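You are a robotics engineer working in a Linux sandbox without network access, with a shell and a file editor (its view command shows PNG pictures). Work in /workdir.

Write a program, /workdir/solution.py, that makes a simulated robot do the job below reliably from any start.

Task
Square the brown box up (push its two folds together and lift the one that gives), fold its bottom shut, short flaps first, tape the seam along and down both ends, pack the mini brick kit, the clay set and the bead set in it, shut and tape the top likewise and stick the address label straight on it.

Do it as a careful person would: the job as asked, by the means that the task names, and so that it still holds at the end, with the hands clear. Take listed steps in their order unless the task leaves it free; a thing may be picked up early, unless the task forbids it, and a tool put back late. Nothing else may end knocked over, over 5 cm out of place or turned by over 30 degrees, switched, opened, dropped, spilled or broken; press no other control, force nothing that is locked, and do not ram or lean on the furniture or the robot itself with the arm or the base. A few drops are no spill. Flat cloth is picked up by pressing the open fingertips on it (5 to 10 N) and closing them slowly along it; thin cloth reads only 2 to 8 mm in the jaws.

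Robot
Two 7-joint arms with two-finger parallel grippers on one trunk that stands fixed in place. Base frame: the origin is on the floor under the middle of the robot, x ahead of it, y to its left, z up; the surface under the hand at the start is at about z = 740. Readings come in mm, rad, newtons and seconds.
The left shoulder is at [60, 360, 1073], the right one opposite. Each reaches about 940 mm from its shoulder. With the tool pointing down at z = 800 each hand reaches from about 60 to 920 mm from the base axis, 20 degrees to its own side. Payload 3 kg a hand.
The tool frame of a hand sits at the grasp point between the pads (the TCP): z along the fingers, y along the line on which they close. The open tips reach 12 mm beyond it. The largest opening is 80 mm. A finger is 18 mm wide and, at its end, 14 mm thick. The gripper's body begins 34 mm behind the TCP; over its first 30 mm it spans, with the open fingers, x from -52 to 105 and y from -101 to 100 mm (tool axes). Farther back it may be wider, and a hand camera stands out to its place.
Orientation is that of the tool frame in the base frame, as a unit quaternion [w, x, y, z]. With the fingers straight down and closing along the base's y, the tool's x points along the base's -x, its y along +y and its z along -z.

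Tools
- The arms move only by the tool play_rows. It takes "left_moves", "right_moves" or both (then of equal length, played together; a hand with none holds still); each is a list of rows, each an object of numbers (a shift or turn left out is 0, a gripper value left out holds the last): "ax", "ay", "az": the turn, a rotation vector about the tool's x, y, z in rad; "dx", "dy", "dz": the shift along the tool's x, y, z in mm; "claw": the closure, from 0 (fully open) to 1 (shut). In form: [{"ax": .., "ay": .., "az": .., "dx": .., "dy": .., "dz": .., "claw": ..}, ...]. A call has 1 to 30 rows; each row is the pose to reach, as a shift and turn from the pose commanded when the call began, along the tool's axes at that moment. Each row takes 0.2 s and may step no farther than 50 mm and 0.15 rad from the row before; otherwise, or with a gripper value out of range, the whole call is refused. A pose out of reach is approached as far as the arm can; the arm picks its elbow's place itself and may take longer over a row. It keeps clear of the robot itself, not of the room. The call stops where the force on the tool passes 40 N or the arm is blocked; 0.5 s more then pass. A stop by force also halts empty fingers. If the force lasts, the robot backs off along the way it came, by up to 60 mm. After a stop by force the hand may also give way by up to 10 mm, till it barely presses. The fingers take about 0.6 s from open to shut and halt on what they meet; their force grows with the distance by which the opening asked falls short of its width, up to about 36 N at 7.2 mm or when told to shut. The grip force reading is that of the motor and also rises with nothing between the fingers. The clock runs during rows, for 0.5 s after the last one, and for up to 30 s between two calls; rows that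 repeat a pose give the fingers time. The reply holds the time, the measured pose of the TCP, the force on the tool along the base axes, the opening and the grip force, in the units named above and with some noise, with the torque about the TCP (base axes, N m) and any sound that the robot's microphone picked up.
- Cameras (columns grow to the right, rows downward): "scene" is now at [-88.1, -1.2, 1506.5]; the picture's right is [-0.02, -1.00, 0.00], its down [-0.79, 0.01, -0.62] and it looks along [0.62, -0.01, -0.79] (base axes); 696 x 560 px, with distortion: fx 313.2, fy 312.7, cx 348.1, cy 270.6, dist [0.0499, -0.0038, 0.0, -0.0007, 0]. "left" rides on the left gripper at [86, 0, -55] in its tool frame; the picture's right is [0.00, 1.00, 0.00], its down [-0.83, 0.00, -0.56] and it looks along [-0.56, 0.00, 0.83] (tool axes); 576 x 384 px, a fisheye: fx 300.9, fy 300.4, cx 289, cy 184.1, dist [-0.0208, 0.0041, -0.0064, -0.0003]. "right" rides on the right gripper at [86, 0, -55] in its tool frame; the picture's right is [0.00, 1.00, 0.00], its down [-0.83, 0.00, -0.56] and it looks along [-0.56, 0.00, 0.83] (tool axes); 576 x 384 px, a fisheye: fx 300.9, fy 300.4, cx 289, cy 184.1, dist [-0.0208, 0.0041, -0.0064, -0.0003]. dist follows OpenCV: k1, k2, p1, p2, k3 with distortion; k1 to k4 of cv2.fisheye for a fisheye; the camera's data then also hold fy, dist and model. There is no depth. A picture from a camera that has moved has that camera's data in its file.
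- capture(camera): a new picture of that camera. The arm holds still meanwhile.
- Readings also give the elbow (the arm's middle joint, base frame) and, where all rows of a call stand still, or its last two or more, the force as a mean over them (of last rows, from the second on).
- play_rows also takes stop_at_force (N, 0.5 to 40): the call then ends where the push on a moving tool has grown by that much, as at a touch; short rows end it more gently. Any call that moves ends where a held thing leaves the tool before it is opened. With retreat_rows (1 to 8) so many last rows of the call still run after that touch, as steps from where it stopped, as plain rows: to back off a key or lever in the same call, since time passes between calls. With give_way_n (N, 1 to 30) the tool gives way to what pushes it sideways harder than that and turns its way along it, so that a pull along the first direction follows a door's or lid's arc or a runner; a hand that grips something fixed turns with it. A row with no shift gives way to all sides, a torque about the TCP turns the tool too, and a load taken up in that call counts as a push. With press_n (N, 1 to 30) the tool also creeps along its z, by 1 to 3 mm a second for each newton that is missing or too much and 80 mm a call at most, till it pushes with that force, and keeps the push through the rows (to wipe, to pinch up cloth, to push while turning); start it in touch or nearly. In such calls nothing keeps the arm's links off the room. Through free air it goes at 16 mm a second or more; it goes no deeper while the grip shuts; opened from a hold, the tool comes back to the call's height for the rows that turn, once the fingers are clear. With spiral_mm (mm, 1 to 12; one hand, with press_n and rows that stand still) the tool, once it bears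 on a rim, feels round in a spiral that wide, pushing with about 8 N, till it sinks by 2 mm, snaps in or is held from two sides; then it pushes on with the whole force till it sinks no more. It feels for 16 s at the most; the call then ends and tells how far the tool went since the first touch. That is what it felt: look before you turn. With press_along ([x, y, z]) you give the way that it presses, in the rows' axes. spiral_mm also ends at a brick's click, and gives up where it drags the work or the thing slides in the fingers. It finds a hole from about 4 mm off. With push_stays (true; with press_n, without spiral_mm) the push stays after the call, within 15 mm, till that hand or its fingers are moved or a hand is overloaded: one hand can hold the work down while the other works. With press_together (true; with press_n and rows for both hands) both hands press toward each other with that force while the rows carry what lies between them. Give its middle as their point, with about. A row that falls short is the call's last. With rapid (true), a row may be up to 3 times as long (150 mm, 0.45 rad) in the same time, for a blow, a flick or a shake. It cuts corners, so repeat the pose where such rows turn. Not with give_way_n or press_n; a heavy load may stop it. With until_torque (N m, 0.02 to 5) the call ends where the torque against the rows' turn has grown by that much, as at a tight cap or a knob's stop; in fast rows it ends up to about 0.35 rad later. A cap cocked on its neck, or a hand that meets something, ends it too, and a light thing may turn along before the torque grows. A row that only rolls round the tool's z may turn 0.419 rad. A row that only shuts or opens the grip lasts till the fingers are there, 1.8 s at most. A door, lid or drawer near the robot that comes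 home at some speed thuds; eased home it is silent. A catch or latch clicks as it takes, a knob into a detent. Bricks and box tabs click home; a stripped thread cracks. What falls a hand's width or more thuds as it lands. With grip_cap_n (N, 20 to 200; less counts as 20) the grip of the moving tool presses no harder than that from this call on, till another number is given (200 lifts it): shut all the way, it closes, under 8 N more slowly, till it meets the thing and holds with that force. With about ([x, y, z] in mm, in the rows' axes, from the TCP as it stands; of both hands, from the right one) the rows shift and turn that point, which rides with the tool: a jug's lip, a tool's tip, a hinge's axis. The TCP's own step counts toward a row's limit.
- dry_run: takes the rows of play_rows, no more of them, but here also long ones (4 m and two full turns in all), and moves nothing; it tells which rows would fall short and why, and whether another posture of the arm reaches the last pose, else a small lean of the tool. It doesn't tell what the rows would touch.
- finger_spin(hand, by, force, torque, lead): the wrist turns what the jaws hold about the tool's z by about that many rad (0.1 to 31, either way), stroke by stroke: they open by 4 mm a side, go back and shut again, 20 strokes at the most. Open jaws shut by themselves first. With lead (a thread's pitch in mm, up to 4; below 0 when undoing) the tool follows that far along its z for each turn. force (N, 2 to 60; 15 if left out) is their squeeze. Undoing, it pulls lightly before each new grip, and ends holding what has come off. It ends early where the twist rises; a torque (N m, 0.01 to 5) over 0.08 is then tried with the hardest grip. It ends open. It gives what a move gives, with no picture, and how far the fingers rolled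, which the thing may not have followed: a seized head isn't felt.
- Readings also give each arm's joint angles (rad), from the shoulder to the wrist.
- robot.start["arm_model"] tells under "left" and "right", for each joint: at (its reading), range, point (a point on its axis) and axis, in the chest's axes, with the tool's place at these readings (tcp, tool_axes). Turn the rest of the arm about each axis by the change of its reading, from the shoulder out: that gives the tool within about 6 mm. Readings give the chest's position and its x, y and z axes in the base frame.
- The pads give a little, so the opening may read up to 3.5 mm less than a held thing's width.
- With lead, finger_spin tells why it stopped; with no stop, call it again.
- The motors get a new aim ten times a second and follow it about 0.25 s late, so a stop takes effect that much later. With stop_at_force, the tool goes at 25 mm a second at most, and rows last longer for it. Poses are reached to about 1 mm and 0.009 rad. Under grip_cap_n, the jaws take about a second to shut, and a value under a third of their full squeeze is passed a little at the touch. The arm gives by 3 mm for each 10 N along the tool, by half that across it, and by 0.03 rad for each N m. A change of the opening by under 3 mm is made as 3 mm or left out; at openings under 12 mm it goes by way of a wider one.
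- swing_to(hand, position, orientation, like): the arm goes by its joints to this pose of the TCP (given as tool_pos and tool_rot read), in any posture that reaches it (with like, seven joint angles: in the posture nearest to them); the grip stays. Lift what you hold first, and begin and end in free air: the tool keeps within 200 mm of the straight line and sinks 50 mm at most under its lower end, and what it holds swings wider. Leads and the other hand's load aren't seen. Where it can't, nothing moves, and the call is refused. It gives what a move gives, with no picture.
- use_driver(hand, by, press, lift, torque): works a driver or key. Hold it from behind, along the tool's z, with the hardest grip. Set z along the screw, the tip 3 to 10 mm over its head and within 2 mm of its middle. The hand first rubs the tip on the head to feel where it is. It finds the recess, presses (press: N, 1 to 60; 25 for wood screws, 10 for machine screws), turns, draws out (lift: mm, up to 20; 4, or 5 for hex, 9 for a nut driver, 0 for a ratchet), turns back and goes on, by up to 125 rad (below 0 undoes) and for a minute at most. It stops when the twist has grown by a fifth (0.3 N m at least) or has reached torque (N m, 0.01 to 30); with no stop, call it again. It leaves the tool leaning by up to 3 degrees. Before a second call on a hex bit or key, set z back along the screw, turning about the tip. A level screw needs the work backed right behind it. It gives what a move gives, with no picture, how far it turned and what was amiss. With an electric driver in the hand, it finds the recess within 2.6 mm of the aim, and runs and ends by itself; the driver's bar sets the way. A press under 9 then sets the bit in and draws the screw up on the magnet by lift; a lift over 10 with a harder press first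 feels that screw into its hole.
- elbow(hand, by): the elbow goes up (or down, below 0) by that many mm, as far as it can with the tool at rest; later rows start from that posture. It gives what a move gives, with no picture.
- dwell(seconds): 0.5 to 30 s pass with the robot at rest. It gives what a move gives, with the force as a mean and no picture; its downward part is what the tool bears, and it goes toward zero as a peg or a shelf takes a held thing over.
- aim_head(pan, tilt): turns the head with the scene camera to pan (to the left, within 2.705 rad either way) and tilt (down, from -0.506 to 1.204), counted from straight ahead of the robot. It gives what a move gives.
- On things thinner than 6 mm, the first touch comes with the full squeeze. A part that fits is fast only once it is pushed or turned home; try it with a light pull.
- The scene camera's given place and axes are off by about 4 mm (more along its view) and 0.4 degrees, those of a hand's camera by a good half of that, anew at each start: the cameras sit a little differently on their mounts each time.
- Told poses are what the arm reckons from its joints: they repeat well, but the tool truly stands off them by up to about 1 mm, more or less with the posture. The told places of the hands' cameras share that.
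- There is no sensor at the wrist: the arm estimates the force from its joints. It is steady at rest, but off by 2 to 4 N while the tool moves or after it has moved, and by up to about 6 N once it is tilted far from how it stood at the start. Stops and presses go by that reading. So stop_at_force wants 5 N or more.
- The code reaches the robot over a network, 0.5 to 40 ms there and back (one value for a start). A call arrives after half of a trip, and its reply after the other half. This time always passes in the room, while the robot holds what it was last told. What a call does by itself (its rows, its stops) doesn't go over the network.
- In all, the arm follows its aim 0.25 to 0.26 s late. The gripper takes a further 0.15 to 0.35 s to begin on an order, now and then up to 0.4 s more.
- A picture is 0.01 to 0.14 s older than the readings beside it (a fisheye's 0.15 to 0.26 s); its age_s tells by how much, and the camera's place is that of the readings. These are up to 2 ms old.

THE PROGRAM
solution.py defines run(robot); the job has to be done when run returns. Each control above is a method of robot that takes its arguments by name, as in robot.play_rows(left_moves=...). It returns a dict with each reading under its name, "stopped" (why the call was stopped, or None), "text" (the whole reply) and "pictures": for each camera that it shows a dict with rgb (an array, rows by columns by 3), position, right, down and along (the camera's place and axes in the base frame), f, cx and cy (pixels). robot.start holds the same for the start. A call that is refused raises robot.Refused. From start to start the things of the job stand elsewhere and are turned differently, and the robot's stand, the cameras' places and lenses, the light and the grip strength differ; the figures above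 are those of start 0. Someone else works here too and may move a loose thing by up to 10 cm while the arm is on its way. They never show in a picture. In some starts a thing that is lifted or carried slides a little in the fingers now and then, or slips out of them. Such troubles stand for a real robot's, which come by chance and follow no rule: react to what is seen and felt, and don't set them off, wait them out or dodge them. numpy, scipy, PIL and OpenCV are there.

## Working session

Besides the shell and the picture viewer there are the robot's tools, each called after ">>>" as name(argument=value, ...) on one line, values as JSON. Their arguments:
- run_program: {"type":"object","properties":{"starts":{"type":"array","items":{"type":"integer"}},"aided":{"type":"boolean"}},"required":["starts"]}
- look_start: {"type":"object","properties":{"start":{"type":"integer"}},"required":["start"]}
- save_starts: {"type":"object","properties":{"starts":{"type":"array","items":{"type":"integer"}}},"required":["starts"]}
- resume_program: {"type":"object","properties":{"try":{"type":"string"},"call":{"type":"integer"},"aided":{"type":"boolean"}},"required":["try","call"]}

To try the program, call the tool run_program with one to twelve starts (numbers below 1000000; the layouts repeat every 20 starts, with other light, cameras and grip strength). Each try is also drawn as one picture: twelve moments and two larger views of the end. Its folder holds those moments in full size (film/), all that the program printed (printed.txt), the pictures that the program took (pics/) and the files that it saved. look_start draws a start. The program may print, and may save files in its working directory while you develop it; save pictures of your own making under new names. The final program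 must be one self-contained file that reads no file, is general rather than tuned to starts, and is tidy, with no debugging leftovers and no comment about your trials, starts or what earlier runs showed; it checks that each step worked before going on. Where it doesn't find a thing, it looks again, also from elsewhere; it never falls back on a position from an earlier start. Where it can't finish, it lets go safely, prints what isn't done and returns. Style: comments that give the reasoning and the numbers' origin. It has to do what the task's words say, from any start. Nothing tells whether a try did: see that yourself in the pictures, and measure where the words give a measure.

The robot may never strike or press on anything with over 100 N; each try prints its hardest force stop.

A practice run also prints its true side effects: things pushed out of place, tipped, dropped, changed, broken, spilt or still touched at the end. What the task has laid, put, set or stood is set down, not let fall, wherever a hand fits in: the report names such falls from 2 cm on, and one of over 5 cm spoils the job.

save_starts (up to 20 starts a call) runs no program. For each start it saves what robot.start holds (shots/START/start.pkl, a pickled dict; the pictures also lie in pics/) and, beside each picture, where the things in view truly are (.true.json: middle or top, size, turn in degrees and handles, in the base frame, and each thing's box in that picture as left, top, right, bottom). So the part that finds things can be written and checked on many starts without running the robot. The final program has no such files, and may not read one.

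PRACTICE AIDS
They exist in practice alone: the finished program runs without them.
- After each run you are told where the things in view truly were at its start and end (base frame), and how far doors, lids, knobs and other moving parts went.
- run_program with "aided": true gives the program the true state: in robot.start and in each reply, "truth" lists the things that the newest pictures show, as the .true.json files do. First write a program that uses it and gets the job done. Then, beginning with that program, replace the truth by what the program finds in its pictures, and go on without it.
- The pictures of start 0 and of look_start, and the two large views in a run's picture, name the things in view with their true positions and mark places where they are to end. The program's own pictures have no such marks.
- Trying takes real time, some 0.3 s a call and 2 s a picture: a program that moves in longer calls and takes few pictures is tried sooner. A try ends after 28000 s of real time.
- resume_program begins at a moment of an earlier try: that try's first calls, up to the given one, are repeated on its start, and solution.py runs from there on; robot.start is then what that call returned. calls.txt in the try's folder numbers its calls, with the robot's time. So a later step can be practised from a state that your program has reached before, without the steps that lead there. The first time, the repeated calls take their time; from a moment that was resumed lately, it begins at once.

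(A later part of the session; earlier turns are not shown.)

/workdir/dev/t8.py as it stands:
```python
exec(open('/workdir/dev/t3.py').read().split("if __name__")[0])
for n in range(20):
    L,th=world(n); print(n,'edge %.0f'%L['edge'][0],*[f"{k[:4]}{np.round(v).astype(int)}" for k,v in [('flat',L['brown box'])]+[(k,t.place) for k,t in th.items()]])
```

```bash
cd /workdir; cat src/8_job*; cat dev/build.py; cat dev/x5.py
```

```text
# ---------------------------------------------------------------------------------- the job
GIVE = 0.62  # mm by which the two hands together give way to each newton between them


class Job:
    """The steps of the task.  Each looks again before it touches, and checks what it has done."""

    def __init__(self, robot):
        self.rig = Rig(robot)
        self.flat = Thing("brown box", "brown", [brick((-FLAT_LONG, FLAT_LONG), (-FLAT_WIDE, FLAT_WIDE), (0, 9))])
        self.sets = [set_of(name) for name in SETS]  # those that are not packed yet
        self.gun = Thing("tape gun", "red", GUN_RED, GUN_BODY)
        self.label, self.leaflet = Label(), Leaflet()
        self.box = self.edge = None
        self.unloaded = {}

    @property
    def fixed(self):
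        return [thing for thing in (self.gun, self.label, self.leaflet) if thing.place is not None]

    @property
    def plan(self):
        return Planner(self.rig, self.edge, self.gun, self.fixed, self.sets)

    # ------------------------------------------------------------------------------ looking
    def home(self, *hands, shift=(0, 0, 0)):
        self.rig.enter({hand: [shifted(HOME[hand], shift)] for hand in hands or HANDS}, claw=0)

    def search(self, things):
        """Looks for the things from above, and from other places till they are all found."""
        for shift in ((0, 0, 0), (-90, 70, 40), (90, -70, 40), (60, 130, 0), (-60, -130, 0)):
            self.home(shift=shift)
            views = self.rig.look("scene", *HANDS)
            self.edge = self.edge or table_edge(views[0])
            things = [thing for thing in things if not thing.find(views)]
            if not set(things) - {self.leaflet}:
                return
        raise Trouble(f"the {things[0].name} was not found")

    def survey(self):
        self.rig.call("aim_head", pan=-0.25, tilt=0.95)
        self.search([self.flat, *self.sets, self.gun, self.label, self.leaflet])

    def still_there(self, thing, *cameras):
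        """Looks from close by.  Tells whether the thing is near enough to where it was for the hands to go on."""
        before = thing.place
        if not thing.find(self.rig.look(*cameras)):
            self.search([thing])
            return False
        return norm((thing.place - before)[:2]) < 15 and abs(wrap(thing.place[2] - before[2])) < 8

    def see_box(self, loose=5.0):
        """Measures the box from above, with a hand's camera on either side of it."""
        before = self.box
        for shift in ((0, 0, 0), (-60, 50, 50), (60, -50, 50)):
            self.rig.enter({hand: [shifted(vantage(before.place, hand), shift)] for hand in HANDS}, claw=0)
            views = self.rig.look("scene", *HANDS)
            box, match = before.refit(views, loose=loose)
            for dx, dy in sorted(itertools.product(range(-100, 101, 50), repeat=2), key=norm)[1:]:
                if match > 0.6:
                    break
                box, match = max((box, match), before.moved(before.place + (dx, dy, 0)).refit(views, 30, loose),
                                 key=lambda pair: pair[1])
            if match > 0.5:
                self.box = box
                return
        raise Trouble("the box does not stand as it should")

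    def box_stayed(self):
        """A look from where the hands are.  That sees too little to measure by, but shows if the box was moved."""
        box, match = self.box.refit(self.rig.look("scene", *HANDS), 15)
        return match > 0.4 and norm((box.place - self.box.place) * (1, 1, 2)) < 14

    # ------------------------------------------------------------------------------ the sets
    def take(self, thing, onward):
        """Picks a set up with the hand that can also follow onward(grasp).  Gives the hand and its grasp."""
        width = SETS[thing.name][2]
        for _ in range(5):
            others = Obstacles([other for other in self.sets + self.fixed if other is not thing])
            options = []
            for hand, grasp in itertools.product(HANDS, set_grasps(thing)):
                pose = grasp_at(thing.place, grasp)
                path = [pose, raised(pose, 1010), *onward(grasp)]
                paths = alone(hand, path + [raised(path[-1], Rig.TRAVEL)])
                room = others.room(swept([pose], hand_points(width + 14)))
                options.append((min(self.plan.ease(paths), 0.3) + min(room - 4, 0) / 10, hand, grasp, paths))
            _, hand, grasp, paths = max(options, key=lambda option: option[0])
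            self.rig.enter(paths, claw=0)
            self.rig.go({hand: shifted(grasp_at(thing.place, grasp), Z * 75)})
            if not self.still_there(thing, hand):
                continue
            pose = grasp_at(thing.place, grasp)
            try:
                self.rig.go({hand: shifted(pose, Z * 25)}, claw=1 - (width + 14) / 80)
                self.rig.go({hand: pose}, 10)
            except Stopped:
                self.rig.go({hand: shifted(pose, Z * 75)})
                continue
            self.rig.grip(hand, 1)
            self.rig.go({hand: shifted(pose, Z * 20)}, 10)
            if abs(self.rig.opening(hand) - width) < 6:
                return hand, grasp
            self.rig.go({hand: pose}, 10)
            self.rig.grip(hand, 0)
        raise Trouble(f"the {thing.name} could not be picked up")

    def let_go(self, hand, room):
        """Opens the fingers by `room` mm."""
        self.rig.grip(hand, max(0, 1 - (self.rig.opening(hand) + room) / 80))

    def make_room(self, points):
        """Sets aside the sets that lie among the points."""
        for thing in self.sets:
            if Obstacles([thing]).room(points) < Planner.ROOM:
                place = self.plan.aside(thing, np.vstack([points, self.box_points()]))
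                hand, grasp = self.take(thing, lambda grasp: [grasp_at(place, grasp)])
                start, pose = self.rig.aim[hand], grasp_at(place, grasp)
                self.rig.move({hand: [raised(start, 875), raised(pose, 875), shifted(pose, Z * 12)]}, 25)
                self.rig.go({hand: shifted(pose, Z * 0.5)}, 5)
                self.let_go(hand, 14)
                self.rig.go({hand: shifted(pose, Z * 75)})
                thing.place = place

    def box_points(self):
        return edge_points(self.box.parts() if self.box else placed(self.flat.shape, self.flat.place), 20)

    def splay(self):
        rig = self.rig
        self.approach(lambda: both(splay(self.box)), 0.5)
        poses = splay(self.box)
        rig.move(both(poses[:3]), 25)
        rig.move(both(poses[3:]), 7)
        self.box.flaps[6:] = -87

    def pack_set(self):
        rig, thing = self.rig, self.sets[0]

        def lowered(grasp, height):
            """The hand over the box, turned whichever way round is nearer to how it picks the set up."""
            return min((into_box(self.box, thing.name, end, height) for end in (1, -1)),
                       key=lambda pose: round(-pose[1][:, 0] @ grasp_at(thing.place, grasp)[1][:, 0], 1))

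        hand, grasp = self.take(thing, lambda grasp: [lowered(grasp, 190), lowered(grasp, 0)])
        width = rig.opening(hand)

        def over(height):
            return {hand: lowered(grasp, height)}

        rig.move({hand: [raised(rig.aim[hand], 1010), raised(over(0)[hand], 1010)]}, 35)
        rig.go(over(75), 25)
        rig.go(over(12), 15)
        rig.feel(over, lambda: rig.force(hand)[2], 5, np.arange(9, -7, -2.0))
        if rig.opening(hand) < width - 6:
            raise Trouble(f"the {thing.name} slipped out of the fingers")
        self.let_go(hand, 9)
        rig.go(over(110), 25)
        self.sets.remove(thing)
        self.see_box()

    # ------------------------------------------------------------------------------ squaring
    def slide(self, goal):
        """Slides the flat box under the fingertips of both hands."""
        rig, place = self.rig, self.flat.place
        rig.enter(both([on_flat(place, 100), on_flat(place, 0), on_flat(goal, 0)]), claw=0.2)
        rig.go(on_flat(place, 100))
        if not self.still_there(self.flat, "scene", *HANDS):
            return
        place = self.flat.place
        rig.go(on_flat(place, 12), 30)
        height = rig.feel(lambda height: on_flat(place, height), lambda: min(rig.force(hand)[2] for hand in HANDS),
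                          7, np.arange(6, -9, -1.5))
        if height is not None:
            rig.move(both([on_flat(place + (goal - place) * share, height) for share in (0.25, 0.5, 0.75, 1)]), 8)
            self.flat.place = goal
        rig.go(on_flat(self.flat.place, 100), 25)
        self.still_there(self.flat, "scene", *HANDS)

    def reach_folds(self):
        """Brings the hands over the two folds, after making room for them."""
        for _ in range(6):
            place = self.plan.flat_place(self.flat.place)
            self.make_room(Planner.flat_points(place))
            if norm(place - self.flat.place) > 1:
                self.slide(place)
                continue
            self.rig.enter(opening_up(place), claw=0.4)
            self.rig.go(folds(place, squeeze=-16, height=100))
            if self.still_there(self.flat, "scene", *HANDS):
                return
        raise Trouble("there is no room to square the box")

    def squeeze(self, u):
        """The force with which the hands press toward each other."""
        return (self.rig.force("left") - self.rig.force("right")) @ u / 2

    def open_up(self):
        """Pushes the folds together and lifts the right one, till the box stands open."""
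        rig, place = self.rig, self.flat.place
        u = heading(place[2])
        for force in (24, 30, 33):
            rig.move(both([folds(place, squeeze=-16, height=height) for height in (20, 0)]), 25)
            free = self.squeeze(u)
            overlap = rig.feel(lambda overlap: folds(place, squeeze=overlap), lambda: self.squeeze(u), 8, np.arange(-2, 21, 3.0))
            if overlap is None:
                raise Trouble("the hands did not meet the box's folds")
            touch = overlap - GIVE * (self.squeeze(u) - free)
            rig.go(folds(place, 7, touch + GIVE * 10), 6)
            rig.go(folds(place, 7, touch + GIVE * force), 4)  # the walls part at 13 to 24 N
            rig.move(both([folds(place, 14, touch + GIVE * 17), folds(place, 21, touch + GIVE * 10)]), 7)
            # A box that has only tilted is 6 mm longer than one that has opened, which adds 10 N.
            if self.squeeze(u) - free < 15:
                break
            rig.move(both([folds(place, squeeze=touch + 3), folds(place, squeeze=-16)]), 8)
        else:
            raise Trouble("the box's folds did not give")
        rig.move(both([folds(place, angle, touch + np.interp(angle, (21, 45), (6, 1.5))) for angle in range(28, OPEN_ANGLE + 1, 5)]), 10)
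        self.box = opened(place)

    def set_creases(self):
        """Shears the box well past square, so that its creases spring back to square and no farther."""
        rig, box = self.rig, self.box
        way = overfold(box)
        rig.go({"right": shifted(way[0], Z * 12)}, 8)
        rise = rig.feel(lambda rise: {"right": shifted(way[0], Z * rise)}, lambda: rig.force("right")[2], 8,
                        np.arange(8, -9, -2.0)) or 0
        away = shifted(rig.aim["left"], box.u * 20 + Z * 30)
        rig.move({"left": [away, (away[0] + box.u * 90 + Z * 240, away[1])]}, 35)
        way = [shifted(pose, Z * rise) for pose in way]
        rig.move({"right": way}, 7)
        rig.call("dwell", seconds=6)
        rig.move({"right": way[:1:-1]}, 9)
        rig.move({"right": [shifted(way[2], Z * 10 - box.u * 12), shifted(way[2], Z * 130 - box.u * 30)]}, 25)
        self.see_box()

    # ------------------------------------------------------------------------------ turning the box
    def approach(self, paths, claw, prepare=tuple):
        """Brings the hands to the start of paths(), and again if the box is then seen to have been moved.

        prepare() may put hands over that start beforehand, in postures of its choice; it gives their names.
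        """
        for last in (False, True):
            planned = paths()
            self.make_room(sweep(planned))
            staying = prepare()
            self.rig.enter(planned, claw, [hand for hand in HANDS if hand not in staying], staying)
            self.rig.go({hand: path[0] for hand, path in planned.items()})
            if last or self.box_stayed():
                return
            self.see_box()

    def carry(self, planned):
        """Takes the box by its end walls and sets it down as planned."""
        rig = self.rig

        def way():
            return Carry(self.box, planned.goal, planned.roll)

        self.make_room(Planner.carry_points(planned))
        self.approach(lambda: way().whole(), Carry.CLAW)
        carry = way()
        rig.move(both(carry.arrive()), 25)
        gap = rig.feel(lambda gap: carry.hands(0, gap), lambda: self.squeeze(carry.box.u), 8, np.arange(4, -12, -1.5))
        if gap is None:
            raise Trouble("the hands did not meet the box's ends")
        rig.go(carry.hands(0, gap, height=carry.LIFT), 20)
        rig.move(both(carry.travel(gap)), 25)
        rise = rig.feel(lambda rise: carry.hands(1, gap, rise), lambda: sum(rig.force(hand)[2] for hand in HANDS), 6,
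                        np.arange(6, -9, -2.0))
        rise = (rise or 0) + 1
        rig.move(both([carry.hands(1, 3, rise), carry.hands(1, 12, rise)]), 4)
        rig.move(both(carry.leave()[1:]), 30)
        self.box = self.box.moved(carry.goal.place, carry.goal.tilt)
        self.see_box()

    def turn_bottom_up(self):
        self.carry(self.plan.to_bottom_work(self.box))

    def lay_down(self):
        self.carry(self.plan.to_side(self.box))

    def stand_up(self):
        self.carry(self.plan.to_upright(self.box))

    def bring_near(self):
        """Draws the upright box to its work place by one flap."""
        rig, goal = self.rig, self.plan.top_work(self.box)

        def way(hand, end):
            boxes = [self.box.moved(self.box.place + (goal.place - self.box.place) * share) for share in np.linspace(0, 1, 5)]
            return alone(hand, [pinch_flap(self.box, hand, end, 70)] + [pinch_flap(box, hand, end) for box in boxes])

        hand, end = max(itertools.product(HANDS, (1, -1)), key=lambda grip: self.plan.ease(way(*grip)))
        self.make_room(self.plan.work_points(goal))
        self.approach(lambda: way(hand, end), 0.3)
        path = way(hand, end)[hand]
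        rig.move({hand: path[:2]}, 20)
        rig.grip(hand, 1)
        rig.move({hand: path[2:]}, 10)
        rig.grip(hand, 0.5)
        rig.go({hand: shifted(path[-1], Z * 70)}, 25)
        self.box = self.box.moved(goal.place)
        self.see_box()

    # ------------------------------------------------------------------------------ the flaps
    def fold_short_flaps(self):
        """Folds both short flaps in as far as there is room under them, so that they stay down."""
        rig, empty = self.rig, self.box.tilt == 180
        track = SHORT_TRACK + (DEEP_TRACK if empty else [(34, -16)])
        self.approach(lambda: both(short_flaps(self.box, track)), 0)
        poses = short_flaps(self.box, track)
        rig.move(both(poses[:2]), 25)
        rig.move(both(poses[2:]), 6)
        rig.call("dwell", seconds=1.5)
        rig.move(both(poses[:6:-1] + short_flaps(self.box, [(35, 0), (35, 60)])), 12)
        self.box.flaps[self.box.upper][:2] = 95 if empty else 67

    def hold_down(self, hand, pose, force, first=-3.0):
        """Lowers a hand toward pose(0) till it presses with that force.  It has to get there, within 5 mm."""
        rig, depth = self.rig, first
        while depth < 12:
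            rig.go({hand: pose(depth)})
            missing = force - (rig.force(hand)[2] - self.unloaded[hand])
            if missing < 1.5:
                break
            depth += np.clip(0.25 * missing, 1, 2.5)  # the arm gives by about 0.25 mm a newton
        if abs(rig.pose(hand)[0][2] - pose(0)[0][2]) > 5:
            raise Trouble("the flaps do not lie flat")
        return depth

    def unload(self, *hands):
        """Notes what the hands' force readings are in free air."""
        self.unloaded.update({hand: self.rig.force(hand)[2] for hand in hands})

    def press_far_flap(self):
        self.hold_down("right", lambda depth: far_flap(self.box, [(46, 14 - depth)])[0], 16, 6)

    def fold_bottom_long_flaps(self):
        rig = self.rig

        def left_first():
            """The left arm keeps its posture till the tape is on, so it chooses first."""
            rig.untangle(["right"])
            rig.enter(taping(self.box, self.gun.place, near_way(self.box)), 0, hands=["left"])
            return ["left"]

        self.see_box()
        self.approach(lambda: far_way(self.box), {"left": 0, "right": 0.7}, left_first)
        way = far_way(self.box)
        rig.move({hand: path[:2] for hand, path in way.items()}, 25)
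        self.unload(*HANDS)
        rig.move({hand: path[2:] for hand, path in way.items()}, 6)
        self.press_far_flap()
        self.take_over(near_way(self.box)[len(LONG_TRACK):])

    def fold_top_long_flaps(self):
        rig = self.rig
        self.approach(lambda: far_way(self.box), {"left": 0, "right": 0.7})
        box, way = self.box, far_way(self.box)
        rig.go({"left": way["left"][1]}, 8)
        rig.move({"right": way["right"][:3]}, 30)
        self.unload("right")
        rig.move({"right": way["right"][3:]}, 8)
        self.press_far_flap()
        rig.go({"left": over_short_flaps(box, 110)}, 20)
        way = near_way(box)
        rig.enter(taping(box, self.gun.place, way), 0, hands=["left"])
        rig.move({"left": way[:2]}, 30)
        self.unload("left")
        self.take_over(way[2:])

    def take_over(self, way):
        """The left hand brings the near flap down and takes the far one over from the right hand."""
        rig, box = self.rig, self.box
        rig.move({"left": way}, 8)
        depth = self.hold_down("left", lambda depth: near_flap(box, 90, depth), 15)
        rig.go({"right": shifted(rig.aim["right"], Z * 45 + box.v * 25)}, 12)
        self.hold_down("left", lambda depth: near_flap(box, 90, depth), 19, depth)
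        box.flaps[box.upper] = 90
        # The box may have crept meanwhile, and tape takes only within about 15 mm of the seam.
        rig.enter({"right": [shifted(vantage(box.place, "right"), (70, 110, 30))]}, 0.2)
        seen, match = box.refit(rig.look("scene", "right"), spread=6.0, loose=0.5)
        if match > 0.5:
            self.box = seen

    # ------------------------------------------------------------------------------ taping
    def fetch_gun(self):
        rig = self.rig
        for _ in range(5):
            rig.enter(taping(self.box, self.gun.place), 0.2, hands=["right"], staying=["left"])
            rig.go({"right": shifted(grasp_at(self.gun.place, PLAIN_GRASP), Z * 110)})
            before = self.gun.place
            if not self.gun.find(rig.look("right")):
                rig.go({"right": raised(rig.aim["right"], rig.TRAVEL)})
                self.gun.find(rig.look("right", "scene"))
                continue
            if norm(self.gun.place - before) > 15:
                continue
            pose = grasp_at(self.gun.place, PLAIN_GRASP)
            rig.go({"right": shifted(pose, Z * 40)})
            rig.go({"right": pose}, 15)
            rig.grip("right", 1)
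            if abs(rig.opening("right") - 22) < 4:
                return
            rig.grip("right", 0.2)
        raise Trouble("the tape gun could not be picked up")

    def roller(self, along, up, facing, pitch, depth):
        """The gun's roller on the point (along, up) of a face, the hand aimed `depth` mm past it.

        `facing` is the way the face looks: 0 toward +u, 90 up, 180 toward -u.
        """
        normal = self.box.u * cosd(facing) + Z * sind(facing)
        return {"right": shifted(gun_pose(self.box, PLAIN_GRASP, along, up, pitch), normal * (ROLLER_RADIUS - depth))}

    def roller_push(self, facing):
        return (self.rig.force("right") - self.rest) @ (self.box.u * cosd(facing) + Z * sind(facing))

    def roll(self, stations, facing, start, force=7):
        """Feels for a face from the depth `start` on, then rolls through stations (along, up, pitch) with 7 N.

        The hand gives by 0.25 mm a newton, and by 1.1 mm more when the push is across the 190 mm long gun.
        """
        rig, depth = self.rig, start

        def give(pitch):
            return 0.25 + 1.1 * cosd(pitch + facing - 80) ** 2

        along, up, pitch = stations[0]
        for _ in range(14):
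            rig.go(self.roller(along, up, facing, pitch, depth), 9)
            if self.roller_push(facing) > 5.5:
                break
            depth += max(1.2, 2 * give(pitch))
        else:
            raise Trouble("the tape gun did not meet the box")
        touch = depth - give(pitch) * self.roller_push(facing)
        for along, up, pitch in stations:
            depth = touch + force * give(pitch)
            rig.go(self.roller(along, up, facing, pitch, depth), 9)
            touch += np.clip((force - self.roller_push(facing)) * give(pitch) * 0.5, -2, 1.2)
        return touch

    def start_tape(self):
        """Lays the tape up the first end and far enough along the seam to hold the flaps."""
        rig = self.rig
        rig.move({"right": taping(self.box, self.gun.place)["right"][2:4]}, 40)
        rig.move(both([self.roller(-HALF_LONG, -55, 0, 92, depth) for depth in (-30, -10)]), 25)
        self.rest = rig.force("right")
        touch = self.roll([(-HALF_LONG, up, 92) for up in (-55, -42, -29, -16, -4)], 0, -6)
        # Pressed round the corner, the roller would catch on the ends of the long flaps.
        rig.move(both([self.roller(-HALF_LONG, -3, 0, 92, touch)]
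                      + [self.roller(touch - HALF_LONG, 0, facing, 92 - facing / 4, -1) for facing in (10, 35, 62, 90)]), 6)
        self.touch = self.roll([(along, 0, 68) for along in (-117, -110, -103, -96)], 90, -0.5, 10)

    def make_way(self):
        """The tape holds the flaps now, so the left hand moves off the seam and only keeps the box in place."""
        rig, box = self.rig, self.box
        rig.move({"left": [shifted(rig.aim["left"], Z * 16), beside_seam(box, 18), beside_seam(box, 8)]}, 12)
        self.unload("left")
        self.hold_down("left", lambda depth: beside_seam(box, -depth), 16)

    def finish_tape(self):
        rig = self.rig
        touch = self.roll([(along, 0, np.interp(along, (-96, 118), (68, 40))) for along in np.linspace(-96, 118, 13)],
                          90, self.touch + 2, 9)
        rig.move(both([self.roller(HALF_LONG, -touch, facing, 40 - (facing - 90) / 6, -depth)
                       for facing, depth in ((90, 0), (115, 1), (145, 3), (180, 4))] + [self.roller(HALF_LONG, -10, 180, 25, -4)]), 6)
        self.rest = rig.force("right")
        self.touch = self.roll([(HALF_LONG, up, 25) for up in (-10, -22, -34, -46, -58)], 180, -2)

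    def cut_tape(self):
        rig, box = self.rig, self.box
        rig.sounds = ""
        for pitch in range(30, 66, 5):
            rig.go(self.roller(HALF_LONG, -58, 180, pitch, self.touch + 4))
            if "snap" in rig.sounds or self.roller_push(180) > 12:
                break
        rig.go(self.roller(HALF_LONG, -58, 180, pitch, -40), 12)
        rig.go({"right": gun_pose(box, PLAIN_GRASP, 180, 80, 55)}, 30)

    def return_gun(self):
        rig = self.rig
        pose = grasp_at(self.gun.place, PLAIN_GRASP)
        rig.go({"left": beside_seam(self.box, 60)}, 15)
        rig.move({"right": [raised(pose, rig.aim["right"][0][2]), shifted(pose, Z * 15)]}, 40)
        rig.feel(lambda height: {"right": shifted(pose, Z * height)}, lambda: rig.force("right")[2], 5,
                 np.arange(6, -5, -2.0))
        rig.grip("right", 0.2)
        rig.go({"right": shifted(pose, Z * 110)}, 30)

    def steps(self):
        def tape(end):
            return [("pick up the tape gun", self.fetch_gun),
                    (f"tape the {end}'s first end", self.start_tape), ("make way for the tape gun", self.make_way),
                    (f"tape the {end}'s seam", self.finish_tape), ("cut the tape", self.cut_tape),
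                    ("put the tape gun back", self.return_gun)]

        return [("find the things", self.survey), ("reach the box's folds", self.reach_folds),
                ("open the box up", self.open_up), ("square the box", self.set_creases),
                ("turn its bottom up", self.turn_bottom_up), ("fold the bottom's short flaps", self.fold_short_flaps),
                ("fold the bottom's long flaps", self.fold_bottom_long_flaps), *tape("bottom"),
                ("lay the box down", self.lay_down), ("stand the box up", self.stand_up),
                ("draw the box near", self.bring_near), ("open the top wide", self.splay),
                *[(f"pack the {name}", self.pack_set) for name in SETS],
                ("fold the top's short flaps", self.fold_short_flaps),
                ("fold the top's long flaps", self.fold_top_long_flaps), *tape("top")]
"""build.py [stop=K] [from=runs/NNN_startN:K] [extra=file] [final]"""
import sys,glob,pickle,base64,os
a=dict((x.split('=')+[''])[:2] for x in sys.argv[1:])
s='\n\n'.join(open(f).read().rstrip('\n')+'\n' for f in sorted(glob.glob('/workdir/src/[1-9]_*.py')))
if 'final' not in a:
    res=None
    if 'from' in a:
        d,k=a['from'].split(':'); d=d if d.startswith('runs') else 'runs/'+d
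        m=pickle.load(open(f'/workdir/{d}/marks.pkl','rb'))[int(k)]; m=pickle.dumps({**pickle.loads(m),**({'k':int(a['k'])} if 'k' in a else {})}); res=base64.b64encode(m).decode(); print('resume',d,'call',pickle.loads(m)['n'])
    s+=open('/workdir/dev/harness.py').read()+f"RESUME={res!r}\nSTOP={a.get('stop',99)}\n"
    if 'extra' in a: s+=open(a['extra']).read()
compile(s,'solution.py','exec'); open('/workdir/solution.py','w').write(s); os.system('date +%T')
def lookat(eye,target,x=None):
    z=unit(target-eye); y=unit(np.cross(z,Z)); d=np.cross(z,y)
    C=np.column_stack([-y,-d,z]); M=np.column_stack([[0,1,0],unit([-.83,0,-.56]),unit([-.56,0,.83])])
    R=C@M.T; return eye-R@vec(86,0,-55),R
_f=Job.finish_tape
def _finish(self):
    self.box=self.box.moved(vec(429,-189,68)); _f(self)
Job.finish_tape=_finish
def after(job,P):
    rig=job.rig
    try:
        log('== 90 label'); job.see_box(); job.search([job.label])
        pl=job.label.place; side=1
        box=job.box; t=label_middle(box)+Z*20; pr=lookat(t-box.u*130+box.v*130+Z*130,t); log(pr)
        path=[at_feeder(pl,side,*s) for s in REACH_TRACK+PEEL_TRACK]; lay=[over_label(box,side,*s) for s in LAY_TRACK]
        rig.enter({'left':path+lay,'right':[pr]*len(path+lay)},{'left':.6,'right':0}); rig.go({'left':path[0],'right':pr})
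        rig.move({'left':path[1:4]},12)
        rig.grip('left',1)
        for p in path[4:]: rig.go({'left':p},8 if p[0][2]<900 else 25)
        rig.go({'left':lay[0]},25); rig.look('right','left')
        for k,p in enumerate(lay[1:]):
            rig.go({'left':p},6); log(P.T['address label'])
            if k in(1,3,5,7): rig.look('right')
        rig.call('dwell',seconds=1)
        rig.grip('left',.9); rig.look('right')
        for k,s in enumerate(((38,20),(48,21),(65,24),(75,60))):
            rig.go({'left':over_label(box,side,*s)},5); rig.look('right'); log(P.T['address label'])
    except Exception as e: log(traceback.format_exc())
```

```bash
cd /workdir; cat dev/harness.py; cat dev/t5.py; cat dev/dbg.py; cat dev/mock.py; cat dev/replay.py; cat dev/rec.py; cat dev/lg.sh
```

```text
# ================================================================================== DEV HARNESS
import pickle, base64, time, traceback, sys, builtins
np.set_printoptions(suppress=True, precision=1, linewidth=220)
LOG = open('log.txt', 'w')
def log(*a):
    LOG.write(' '.join(str(x) for x in a).replace('np.float64', '') + '\n'); LOG.flush()
class Proxy:
    def __init__(s, robot, n, T):
        s.r = robot; s.n = n; s.T = T; s.Refused = robot.Refused; s.start = dict(robot.start); s.note(s.start); s.clock = s.start.get('clock', 0); s.last = s.start
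    def note(s, r):
        for t in r.get('truth') or []: s.T[t['name']] = t
    def __getattr__(s, name):
        f = getattr(s.r, name)
        def g(**k):
            fr = sys._getframe(1); where = []
            while fr:
                if fr.f_code.co_name not in ('call', 'g', '<lambda>', 'run', '<module>', 'move', 'go') and fr.f_locals.get('self').__class__.__name__ in ('Job', 'Rig'): where.append(fr.f_code.co_name)
                fr = fr.f_back
            try: r = f(**k)
            except s.r.Refused as e:
                log('   REFUSED', name, e); raise
            s.n += 1; s.note(r)
            if name == 'capture': log(f'  #{s.n} capture', k['camera']); return r
            s.clock = r['clock']; s.last = r
            o = f"  #{s.n} {r['clock']:.0f}s {where[0] if where else ''}{'' if name == 'play_rows' else ' ' + name}"
            for h in HANDS:
                if h + '_moves' in k or k.get('hand') == h or norm(r[h + '_ft_force']) > 6:
                    o += f" {h[0].upper()}{np.round(r[h + '_tool_pos']).astype(int)} F{np.round(r[h + '_ft_force']).astype(int)} w{r[h + '_grip_width']:.0f}"
                    if norm(r[h + '_wrist_torque']) > .45: o += f" T{np.array(r[h + '_wrist_torque'])}"
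            (cl, rl), (cr, rr) = (s.arms[h].balls(np.array([r[h + '_joint angles']])) for h in HANDS); d = cdist(cl[0], cr[0]) - rl[:, None] - rr
            bad = r['stopped'] or 'out of reach' in r['text']
            if d.min() < 40 or bad: o += f" gap{d.min():.0f}{tuple(int(x) for x in np.unravel_index(d.argmin(), d.shape))}"
            if bad or name == 'swing_to': o += ''.join(f" q{h[0]}{np.array(r[h + '_joint angles'])}" for h in HANDS if bad or h == k['hand'])
            if r['stopped']: o += ' STOP ' + str(r['stopped'])
            for line in r['text'].splitlines():
                if line.startswith('heard') or 'out of reach' in line: o += ' | ' + line[:420]
            log(o + ' ' + s.brief())
            return r
        return g
    def brief(s):
        if 'brown box left wall' not in s.T: return ''
        T = s.T; o = f"box{np.round(T['brown box']['centre']).astype(int)} y{T['brown box']['yaw']:.0f} w{T['brown box left wall']['now']:.0f} "
        for end in ('bottom', 'top'):
            o += end[0] + ','.join(f"{T[k]['now']:.0f}" if k in T else '?' for k in (f'brown box {w} {end} flap' for w in ('left', 'right', 'back', 'front'))) + ' '
        o = o.replace('  ', ' ')
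        if o == getattr(s, 'said', None): return ''
        s.said = o; return o
    def box_place(s):
        T = s.T
        if not all(f'brown box {w} wall' in T for w in ('back',)): return None
        a, b = np.array(T['brown box']['centre']), np.array(T['brown box back wall']['centre'])
        return np.r_[(a + b) / 2, T['brown box']['yaw'], T['brown box']['tilt']]
TRUE_NAMES = {'brown box': 'brown box', 'brick kit': 'mini brick kit', 'tape gun': 'red tape gun', 'leaflet': 'box leaflet'}
def true_place(k, g):
    c = vec(*g['centre'][:2], g['yaw'])
    if k == 'brown box': c[:2] += 85 * heading(c[2])[:2]; c[2] += 180
    if k == 'box leaflet': c[2] += 90; c[:2] -= 92 * heading(c[2])[:2]
    if k == 'address label': c[2] += 270
    return c
RECORD = open('record.pkl', 'wb')
def record(*a): pickle.dump(a, RECORD); RECORD.flush()
def instrument(P):
    v0 = View.__init__
    def init(self, pic, balls, cast=None):
        v0(self, pic, balls, cast); self.n = P.n; record('view', P.n, {k: v for k, v in pic.items() if k != 'rgb'}, balls, cast)
    View.__init__ = init
    f0 = Thing.find
    def find(self, views):
        record('find', self.name, self.place, [v.n for v in views], dict(P.T))
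        t = time.process_time(); ok = f0(self, views); k = TRUE_NAMES.get(self.name, self.name); o = f'  find {self.name}: {self.place if ok else "NO"} ({time.process_time() - t:.1f}s)'
        if ok and k in P.T:
            e = self.place - true_place(k, P.T[k]); e[2] = wrap(e[2], 180); o += f' err {e}'
        log(o); return ok
    Thing.find = find
    r0 = Box.refit
    def refit(self, views, *a, **k):
        record('refit', freeze(self), [v.n for v in views], a, k, dict(P.T))
        box, match = r0(self, views, *a, **k)
        log(f'  refit {self.place} -> {box.place} skew {box.skew:.1f} flaps {box.flaps.round()} match {match:.2f} true {P.box_place()}'); return box, match
    Box.refit = refit
def run(robot):
    state = pickle.loads(base64.b64decode(RESUME)) if RESUME else None
    P = Proxy(robot, state['n'] if state else 0, state['T'] if state else {})
    if state:
        P.start.update({k: v for k, v in state['last'].items() if k not in P.start}); P.start['arm_model'] = state['arm_model']
    job = Job(P); P.arms = job.rig.arms; instrument(P)
    if state:
        job.__dict__.update(thaw(state['job'])); job.rig.aim, job.rig.casts, job.rig.first = state['aim'], state['casts'], state['first']
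    steps = job.steps(); marks = {}; k = (state["k"] if state else 0) - 1
    for k in range(state['k'] if state else 0, min(len(steps), STOP)):
        what, step = steps[k]; t = time.process_time()
        log(f'== {k} {what} (call {P.n}, {P.clock:.0f}s)')
        marks[k] = pickle.dumps(dict(k=k, n=P.n, T=P.T, job=freeze({a: b for a, b in job.__dict__.items() if a != 'rig'}), aim=job.rig.aim, casts=job.rig.casts, first=job.rig.first,
                                     arm_model=P.start['arm_model'], last={a: b for a, b in P.last.items() if a not in ('pictures', 'truth')}))
        pickle.dump(marks, open('marks.pkl', 'wb'))
        try: step()
        except Exception as e:
            log(traceback.format_exc()); builtins.print(f'FAILED at {k} {what}: {e!r}'); break
        log(f'   cpu {time.process_time() - t:.1f}')
    else:
        k += 1
        marks[k] = pickle.dumps(dict(k=k, n=P.n, T=P.T, job=freeze({a: b for a, b in job.__dict__.items() if a != 'rig'}), aim=job.rig.aim, casts=job.rig.casts, first=job.rig.first,
                                     arm_model=P.start['arm_model'], last={a: b for a, b in P.last.items() if a not in ('pictures', 'truth')}))
        pickle.dump(marks, open('marks.pkl', 'wb')); builtins.print(f'reached {k} at {P.clock:.0f}s')
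    if 'after' in globals(): after(job, P)
    log(f'== end (call {P.n}, {P.clock:.0f}s)')
def freeze(o):
    if isinstance(o, dict): return {k: freeze(v) for k, v in o.items()}
    if isinstance(o, list): return [freeze(v) for v in o]
    if type(o).__name__ in ('Thing', 'Label', 'Leaflet', 'Box'): return {'__class__': type(o).__name__, **o.__dict__}
    return o
def thaw(o):
    if isinstance(o, list): return [thaw(v) for v in o]
    if isinstance(o, dict) and '__class__' in o:
        if o['__class__'] == 'Box': return Box(o['place'], o['tilt'], o['flaps'], o['skew'])
        n = o['name']
        t = Label() if o['__class__'] == 'Label' else Leaflet() if o['__class__'] == 'Leaflet' else set_of(n) if n in SETS else Thing(n, o['colour'], o['shape'], o['body'])
        t.place = o['place']; return t
    if isinstance(o, dict): return {k: thaw(v) for k, v in o.items()}
    return o
exec(open('/workdir/dev/t3.py').read().split("if __name__")[0])
import traceback
def mockrun(n):
    L,th=world(n); M=Mock(n); J=Job(M); rig=J.rig
    real={'brown box':L['brown box'],'brick kit':th['mini brick kit'].place,'clay set':th['clay set'].place,'bead set':th['bead set'].place,'tape gun':th['red tape gun'].place,'address label':th['address label'].place,'leaflet':th['box leaflet'].place}
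    def find(s,views):
        if s.place is None: s.place=np.array(real[s.name],float)
        return True
    Box.refit=lambda s,*a,**k:(s,1); Thing.find=find; rig.look=lambda *c:[None]*len(c); J.edge=(vec(L['edge'][0],0,TABLE),X); J.see_box=lambda *a,**k:0
    def feel(poses,push,goal,depths):
        d=depths[len(depths)//3]; rig.go(poses(d)); M.t+=.7*len(depths)//3; return d
    rig.feel=feel; J.hold_down=lambda h,p,f,first=0:rig.go({h:p(0)})
    J.roller_push=lambda f:7
    g0=rig.grip
    def grip(h,c):
        g0(h,c)
        if c==1: f=sys._getframe(1); M.w[h]=f.f_locals.get('width',22); rig.reply=M.reply()
    rig.grip=grip
    o=f'{n:2d}'; t0=time.time(); s0=J.slide; a0=J.take
    def slide(g): nonlocal o; o+=f' slide{(g-J.flat.place).round()}'; s0(g)
    def take(t,w):
        nonlocal o; r=a0(t,w); room=Obstacles([x for x in J.sets+J.fixed if x is not t]).room(swept([grasp_at(t.place,r[1])],hand_points(SETS[t.name][2]+14))); o+=f" {t.name[:2]}{r[0][0].upper()}"+(f'(room {room:.0f})' if room<5 else ''); return r
    J.slide=slide; J.take=take
    for k,(_,st) in enumerate(J.steps()):
        M.gap=999; M.room=9; sw=M.swings
        try: st()
        except Trouble as e: o+=f' FAIL {k} {st.__name__}: {e} line {traceback.extract_tb(e.__traceback__)[-2].lineno}'; break
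        if M.gap<30: o+=f' gap{k}={M.gap:.0f}'+(f' {M.where}\n' if os.environ.get('V') else '')
        if M.room<.06: o+=f' lim{k}={M.room:.2f}'
        if st.__name__ in('turn_bottom_up','bring_near','lay_down'): o+=f' {J.box.place.astype(int)}'
    print(o,f'| sim {M.t:.0f}s swings {M.swings} cpu {time.time()-t0:.0f}',flush=True)
if __name__=='__main__':
    for n in eval(sys.argv[1]): mockrun(n)
src=open('/workdir/dev/t5.py').read().rsplit("if __name__",1)[0]
exec(src)
e0=Rig.enter
def enter(s,paths,claw=None,hands=HANDS,staying=()):
    try: return e0(s,paths,claw,hands,staying)
    except Trouble:
        above={h for h in hands if h in paths}
        print('enter fail',{h:[p[0].round() for p in v][:6] for h,v in paths.items()},{h:(s.aim[h][0].round(),s.joints(h).round(1)) for h in HANDS})
        print([round(c[0],2) for c in s.choices(paths,above,staying)[:5]],{h:round(s.choices({h:paths[h]})[0][0],2) for h in paths})
        raise
Rig.enter=enter
for n in eval(sys.argv[1]): mockrun(n)
exec(open('/workdir/dev/core.py').read())
import time
def layout(n):
    n%=20; T=truths(n); L=pickle.load(open('/workdir/dev/layouts.pkl','rb'))[n]; out={'edge':(L[1][0][0],X.copy())}
    extra={6:{'red tape gun':dict(centre=[429,-596],yaw=10)},15:{'red tape gun':dict(centre=[429,-496],yaw=10)}}
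    T.update(extra.get(n,{}))
    for k in('brown box','mini brick kit','clay set','bead set','address label','red tape gun','box leaflet'):
        if k in T: out[k]=true_place(k,T[k])
        else: out[k]=None
    return out
def true_place(k,g):
    c=vec(*g['centre'][:2],g['yaw'])
    if k=='brown box': c[:2]+=85*heading(c[2])[:2]; c[2]+=180
    if k=='box leaflet': c[2]+=90; c[:2]-=92*heading(c[2])[:2]
    if k=='address label': c[2]+=270
    return c
def q2R(q): return Rotation.from_quat([q[1],q[2],q[3],q[0]]).as_matrix()
class Mock:
    class Refused(Exception): pass
    def __init__(s,n):
        s.start=pickle.load(open(f'/workdir/shots/{n%20}/start.pkl','rb')); s.arms={h:Arm(s.start,h) for h in HANDS}
        s.q={h:np.array([s.start[h+'_joint angles']]) for h in HANDS}; s.cmd={h:(np.array(s.start[h+'_tool_pos']),q2R(s.start[h+'_tool_rot'])) for h in HANDS}
        s.w={h:80. for h in HANDS}; s.t=0; s.calls=0; s.swings=0; s.gap=999; s.room=9
    def reply(s,text=''):
        s.calls+=1; r=dict(stopped=None,text=text,clock=round(s.t,1))
        for h in HANDS:
            p,R,_,_=s.arms[h].forward(s.q[h]); x,y,z,w=Rotation.from_matrix(R[0]).as_quat()
            r.update({h+'_tool_pos':p[0].tolist(),h+'_tool_rot':[w,x,y,z],h+'_ft_force':[0,0,0],h+'_wrist_torque':[0,0,0],h+'_grip_width':s.w[h],h+'_joint angles':s.q[h][0].tolist()})
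        return r
    def play_rows(s,**kw):
        rows={h:kw[h+'_moves'] for h in HANDS if h+'_moves' in kw}; base=dict(s.cmd); s.t+=.5
        assert len({len(r) for r in rows.values()})==1
        for i in range(len(next(iter(rows.values())))):
            s.t+=.2
            for h in rows:
                r=rows[h][i]; p=base[h][0]+base[h][1]@[r['dx'],r['dy'],r['dz']]; R=base[h][1]@Rotation.from_rotvec([r['ax'],r['ay'],r['az']]).as_matrix()
                assert norm(p-s.cmd[h][0])<50 and norm(rotvec(R.T@s.cmd[h][1]))<.15
                s.cmd[h]=(p,R)
                if 'claw' in r: assert 0<=r['claw']<=1; s.w[h]=80*(1-r['claw'])
                for _ in range(5): s.q[h],miss=s.arms[h].approach(s.q[h],(p,R))
                a=s.arms[h]; s.room=min(s.room,np.minimum(s.q[h]-a.low,a.high-s.q[h]).min())
                if miss[0]>.01: return s.reply(f'{h} out of reach {s.q[h]}')
            (cl,rl),(cr,rr)=(s.arms[h].balls(s.q[h]) for h in HANDS); d=cdist(cl[0],cr[0])-rl[:,None]-rr
            if d.min()<s.gap:
                s.gap=d.min(); f=sys._getframe(); st=[]
                while f: 
                    if f.f_code.co_filename.endswith(('8_job.py',)): st.append(f'{f.f_code.co_name}:{f.f_lineno}')
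                    f=f.f_back
                s.where=f"{st} row {i} balls {[int(x) for x in np.unravel_index(d.argmin(),d.shape)]} L{s.cmd['left'][0].round()} {s.q['left'][0]} R{s.cmd['right'][0].round()} {s.q['right'][0]}"
        return s.reply()
    def swing_to(s,hand,position,orientation,like):
        s.q[hand]=np.array([like]); s.cmd[hand]=(np.array(position),q2R(orientation)); s.t+=3; s.swings+=1
        for _ in range(20): s.q[hand],_m=s.arms[hand].approach(s.q[hand],s.cmd[hand])
        return s.reply()
    def dwell(s,seconds): s.t+=seconds; return s.reply()
    def aim_head(s,**k): return s.reply()
"""Mock robot set to a checkpoint: J, M = at('025_start7', 6)"""
exec(open('/workdir/dev/mock.py').read())
H=open('/workdir/dev/harness.py').read(); exec(H[H.index('def freeze'):])
def at(run,k):
    s=pickle.loads(pickle.load(open(f'/workdir/runs/{run}/marks.pkl','rb'))[k]); M=Mock(int(run.split('start')[1]))
    M.start=dict(s['last'],arm_model=s['arm_model']); M.arms={h:Arm(M.start,h) for h in HANDS}; M.q={h:np.array([s['last'][h+'_joint angles']]) for h in HANDS}; M.cmd=dict(s['aim'])
    J=Job(M); J.__dict__.update(thaw(s['job'])); J.rig.aim,J.rig.first=dict(s['aim']),s['first']; J.see_box=lambda *a,**k:0
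    return J,M
def gap(M):
    (cl,rl),(cr,rr)=(M.arms[h].balls(M.q[h]) for h in HANDS); d=cdist(cl[0],cr[0])-rl[:,None]-rr; i,j=np.unravel_index(d.argmin(),d.shape); return round(d.min()),int(i),int(j),cl[0][i].round(),cr[0][j].round()
exec(open('/workdir/dev/core.py').read())
H=open('/workdir/dev/harness.py').read(); exec(H[H.index('def freeze'):])
def records(run):
    f=open(f'/workdir/runs/{run}/record.pkl','rb'); out=[]
    while True:
        try: out.append(pickle.load(f))
        except EOFError: break
    return out
class Rec:
    def __init__(s,run):
        s.run=run; s.R=records(run); s.meta={a[1]:a for a in s.R if a[0]=='view'}; s.cache={}
        files=sorted(glob.glob(f'/workdir/runs/{run}/pics/*.png'),key=lambda f:int(os.path.basename(f).split('_')[0]))
        s.files={}; ks=[k for k in s.meta]
        for k in ks:
            for f in files:
                if f not in s.files.values() and np.allclose(json.load(open(f[:-4]+'.json'))['position'],s.meta[k][2]['position'],atol=.06): s.files[k]=f; break
    def view(s,n):
        if n not in s.cache:
            _,_,pic,balls,cast=s.meta[n]; pic=dict(pic,rgb=cv2.imread(s.files[n])[...,::-1].copy()); s.cache[n]=View(pic,balls,cast); s.cache[n].cam=s.files[n].split('_')[-1][:-4]
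        return s.cache[n]
def true_box(T):
    if 'brown box back wall' not in T: return None
    a,b=np.array(T['brown box']['centre']),np.array(T['brown box back wall']['centre']); c=(a+b)/2
    return vec(c[0],c[1],wrap(T['brown box']['yaw']-90,180)+90)
#!/bin/bash
# lg.sh run fromstep [tostep]
awk -v a="== $2 " -v b="== ${3:-999} " 'index($0,a)==1{p=1} index($0,b)==1{p=0} p' /workdir/runs/$1/log.txt | grep -v -E "capture|^  File|^    |Traceback|cpu" | sed 's/STOP.*/STOP/; s/  */ /g; s/\[ /[/g' | cut -c1-${W:-170}
```

```bash
cd /workdir; cd dev; OMP_NUM_THREADS=1 python t8.py; cd ..; ls runs/038_start7 runs/038_start7/pics | head -40; W=250 dev/lg.sh 038_start7 0 | tail -30
```

```text
0 edge 266 flat[ 470 -240   90] mini[347 144 100] clay[ 611    2 -175] bead[ 677 -171  130] addr[570 120 180] red [ 482 -591   11] box [ 776 -240    0]
1 edge 274 flat[ 470 -190   90] mini[340 155 -90] clay[461 236 102] bead[ 687 -248 -170] addr[570 170 180] red [ 479 -546   10] box [ 784 -190    0]
2 edge 322 flat[ 498 -155  113] mini[387 266 -78] clay[476 159  91] bead[ 718 -201   91] addr[573 281 177] red [ 535 -435   13] box [ 815 -141   12]
3 edge 286 flat[ 486 -142   92] mini[353 167  92] clay[ 493  230 -121] bead[692 -80  34] addr[640 151 180] red [ 554 -445   -8] box [ 796 -142    0]
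4 edge 374 flat[ 496 -244   93] mini[485 158 -93] clay[589 257  79] bead[ 775 -167 -148] addr[647  69 194] red [ 679 -551   14] box [ 884 -244    0]
5 edge 322 flat[ 601 -289  100] mini[379  90 -93] clay[461  76  92] bead[769  16   0] addr[601 133 166] red [ 596 -581   21] box [ 832 -289    0]
6 edge 226 flat[ 420 -240   90] mini[ 335   29 -177] clay[396 188  70] bead[ 653 -159  -51] addr[520 120 180] red [ 429 -596   10] box [ 727 -260    0]
7 edge 270 flat[ 470 -240   90] mini[314 197  87] clay[426 196 -67] bead[692 -53   8] addr[570 120 180] red [ 480 -589   11] box [ 777 -260    0]
8 edge 318 flat[ 500 -211  110] mini[467  75 -12] clay[505 243 -63] bead[ 757  -34 -101] addr[634 149 183] red [ 634 -491   34] box [ 828 -211    0]
9 edge 274 flat[ 455 -152   68] mini[357 214 -91] clay[486 190 -88] bead[703 -89  91] addr[609 186 184] red [ 501 -484  360] box [ 789 -129   -6]
10 edge 310 flat[ 521 -221  104] mini[385 194 -88] clay[489 157 -70] bead[743   2 -94] addr[628 214 167] red [ 527 -538    1] box [ 812 -146    2]
11 edge 266 flat[ 407 -138   97] mini[ 450  203 -158] clay[685 -33 -91] bead[ 675 -275  -97] addr[659 142 167] red [ 587 -576   -3] box [ 803 -256   -1]
12 edge 266 flat[ 440 -283   80] mini[350  79 106] clay[458 157  82] bead[ 663 -345  149] addr[640  80 204] red [ 503 -622   32] box [ 789 -327    2]
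13 edge 270 flat[ 470 -140   90] mini[432 252  28] clay[683 -29  62] bead[ 690 -221   65] addr[570 220 180] red [ 481 -493   11] box [ 777 -160    0]
14 edge 322 flat[586 -91 116] mini[ 418  356 -161] clay[ 454  195 -158] bead[729 137  -4] addr[692 251 183] red [ 594 -440   19] box [832 -91   0]
15 edge 218 flat[ 420 -140   90] mini[308 217  74] clay[408 239  96] bead[647 -61  80] addr[520 220 180] red [ 429 -496   10] box [ 727 -160    0]
16 edge 266 flat[ 443 -128   84] mini[445 237  88] clay[548 193  78] bead[ 655 -250  125] addr[670 152 200] red [ 542 -506   19] box [ 809 -109   -4]
17 edge 318 flat[ 492 -171   76] mini[374 169 -88] clay[485 138 101] bead[ 701 -311  -66] addr[639 183 153] red [ 605 -533    6] box [ 828 -171    0]
18 edge 214 flat[ 400 -316   94] mini[315 156 -86] clay[414 227 109] bead[642 -91 178] addr[437  11 166] red [ 463 -606   26] box [ 750 -145   -6]
19 edge 322 flat[ 500 -204   70] mini[379 134 -94] clay[ 510  141 -116] bead[ 772 -132  101] addr[702 155 179] red [ 582 -545   13] box [ 832 -204    0]
runs/038_start7:
calls.txt
film
film.png
log.txt
marks.pkl
pics
printed.txt
record.pkl
solution.py

runs/038_start7/pics:
539_scene.json
539_scene.png
540_left.json
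540_left.png
541_right.json
541_right.png
543_scene.json
543_scene.png
544_left.json
544_left.png
545_right.json
545_right.png
```

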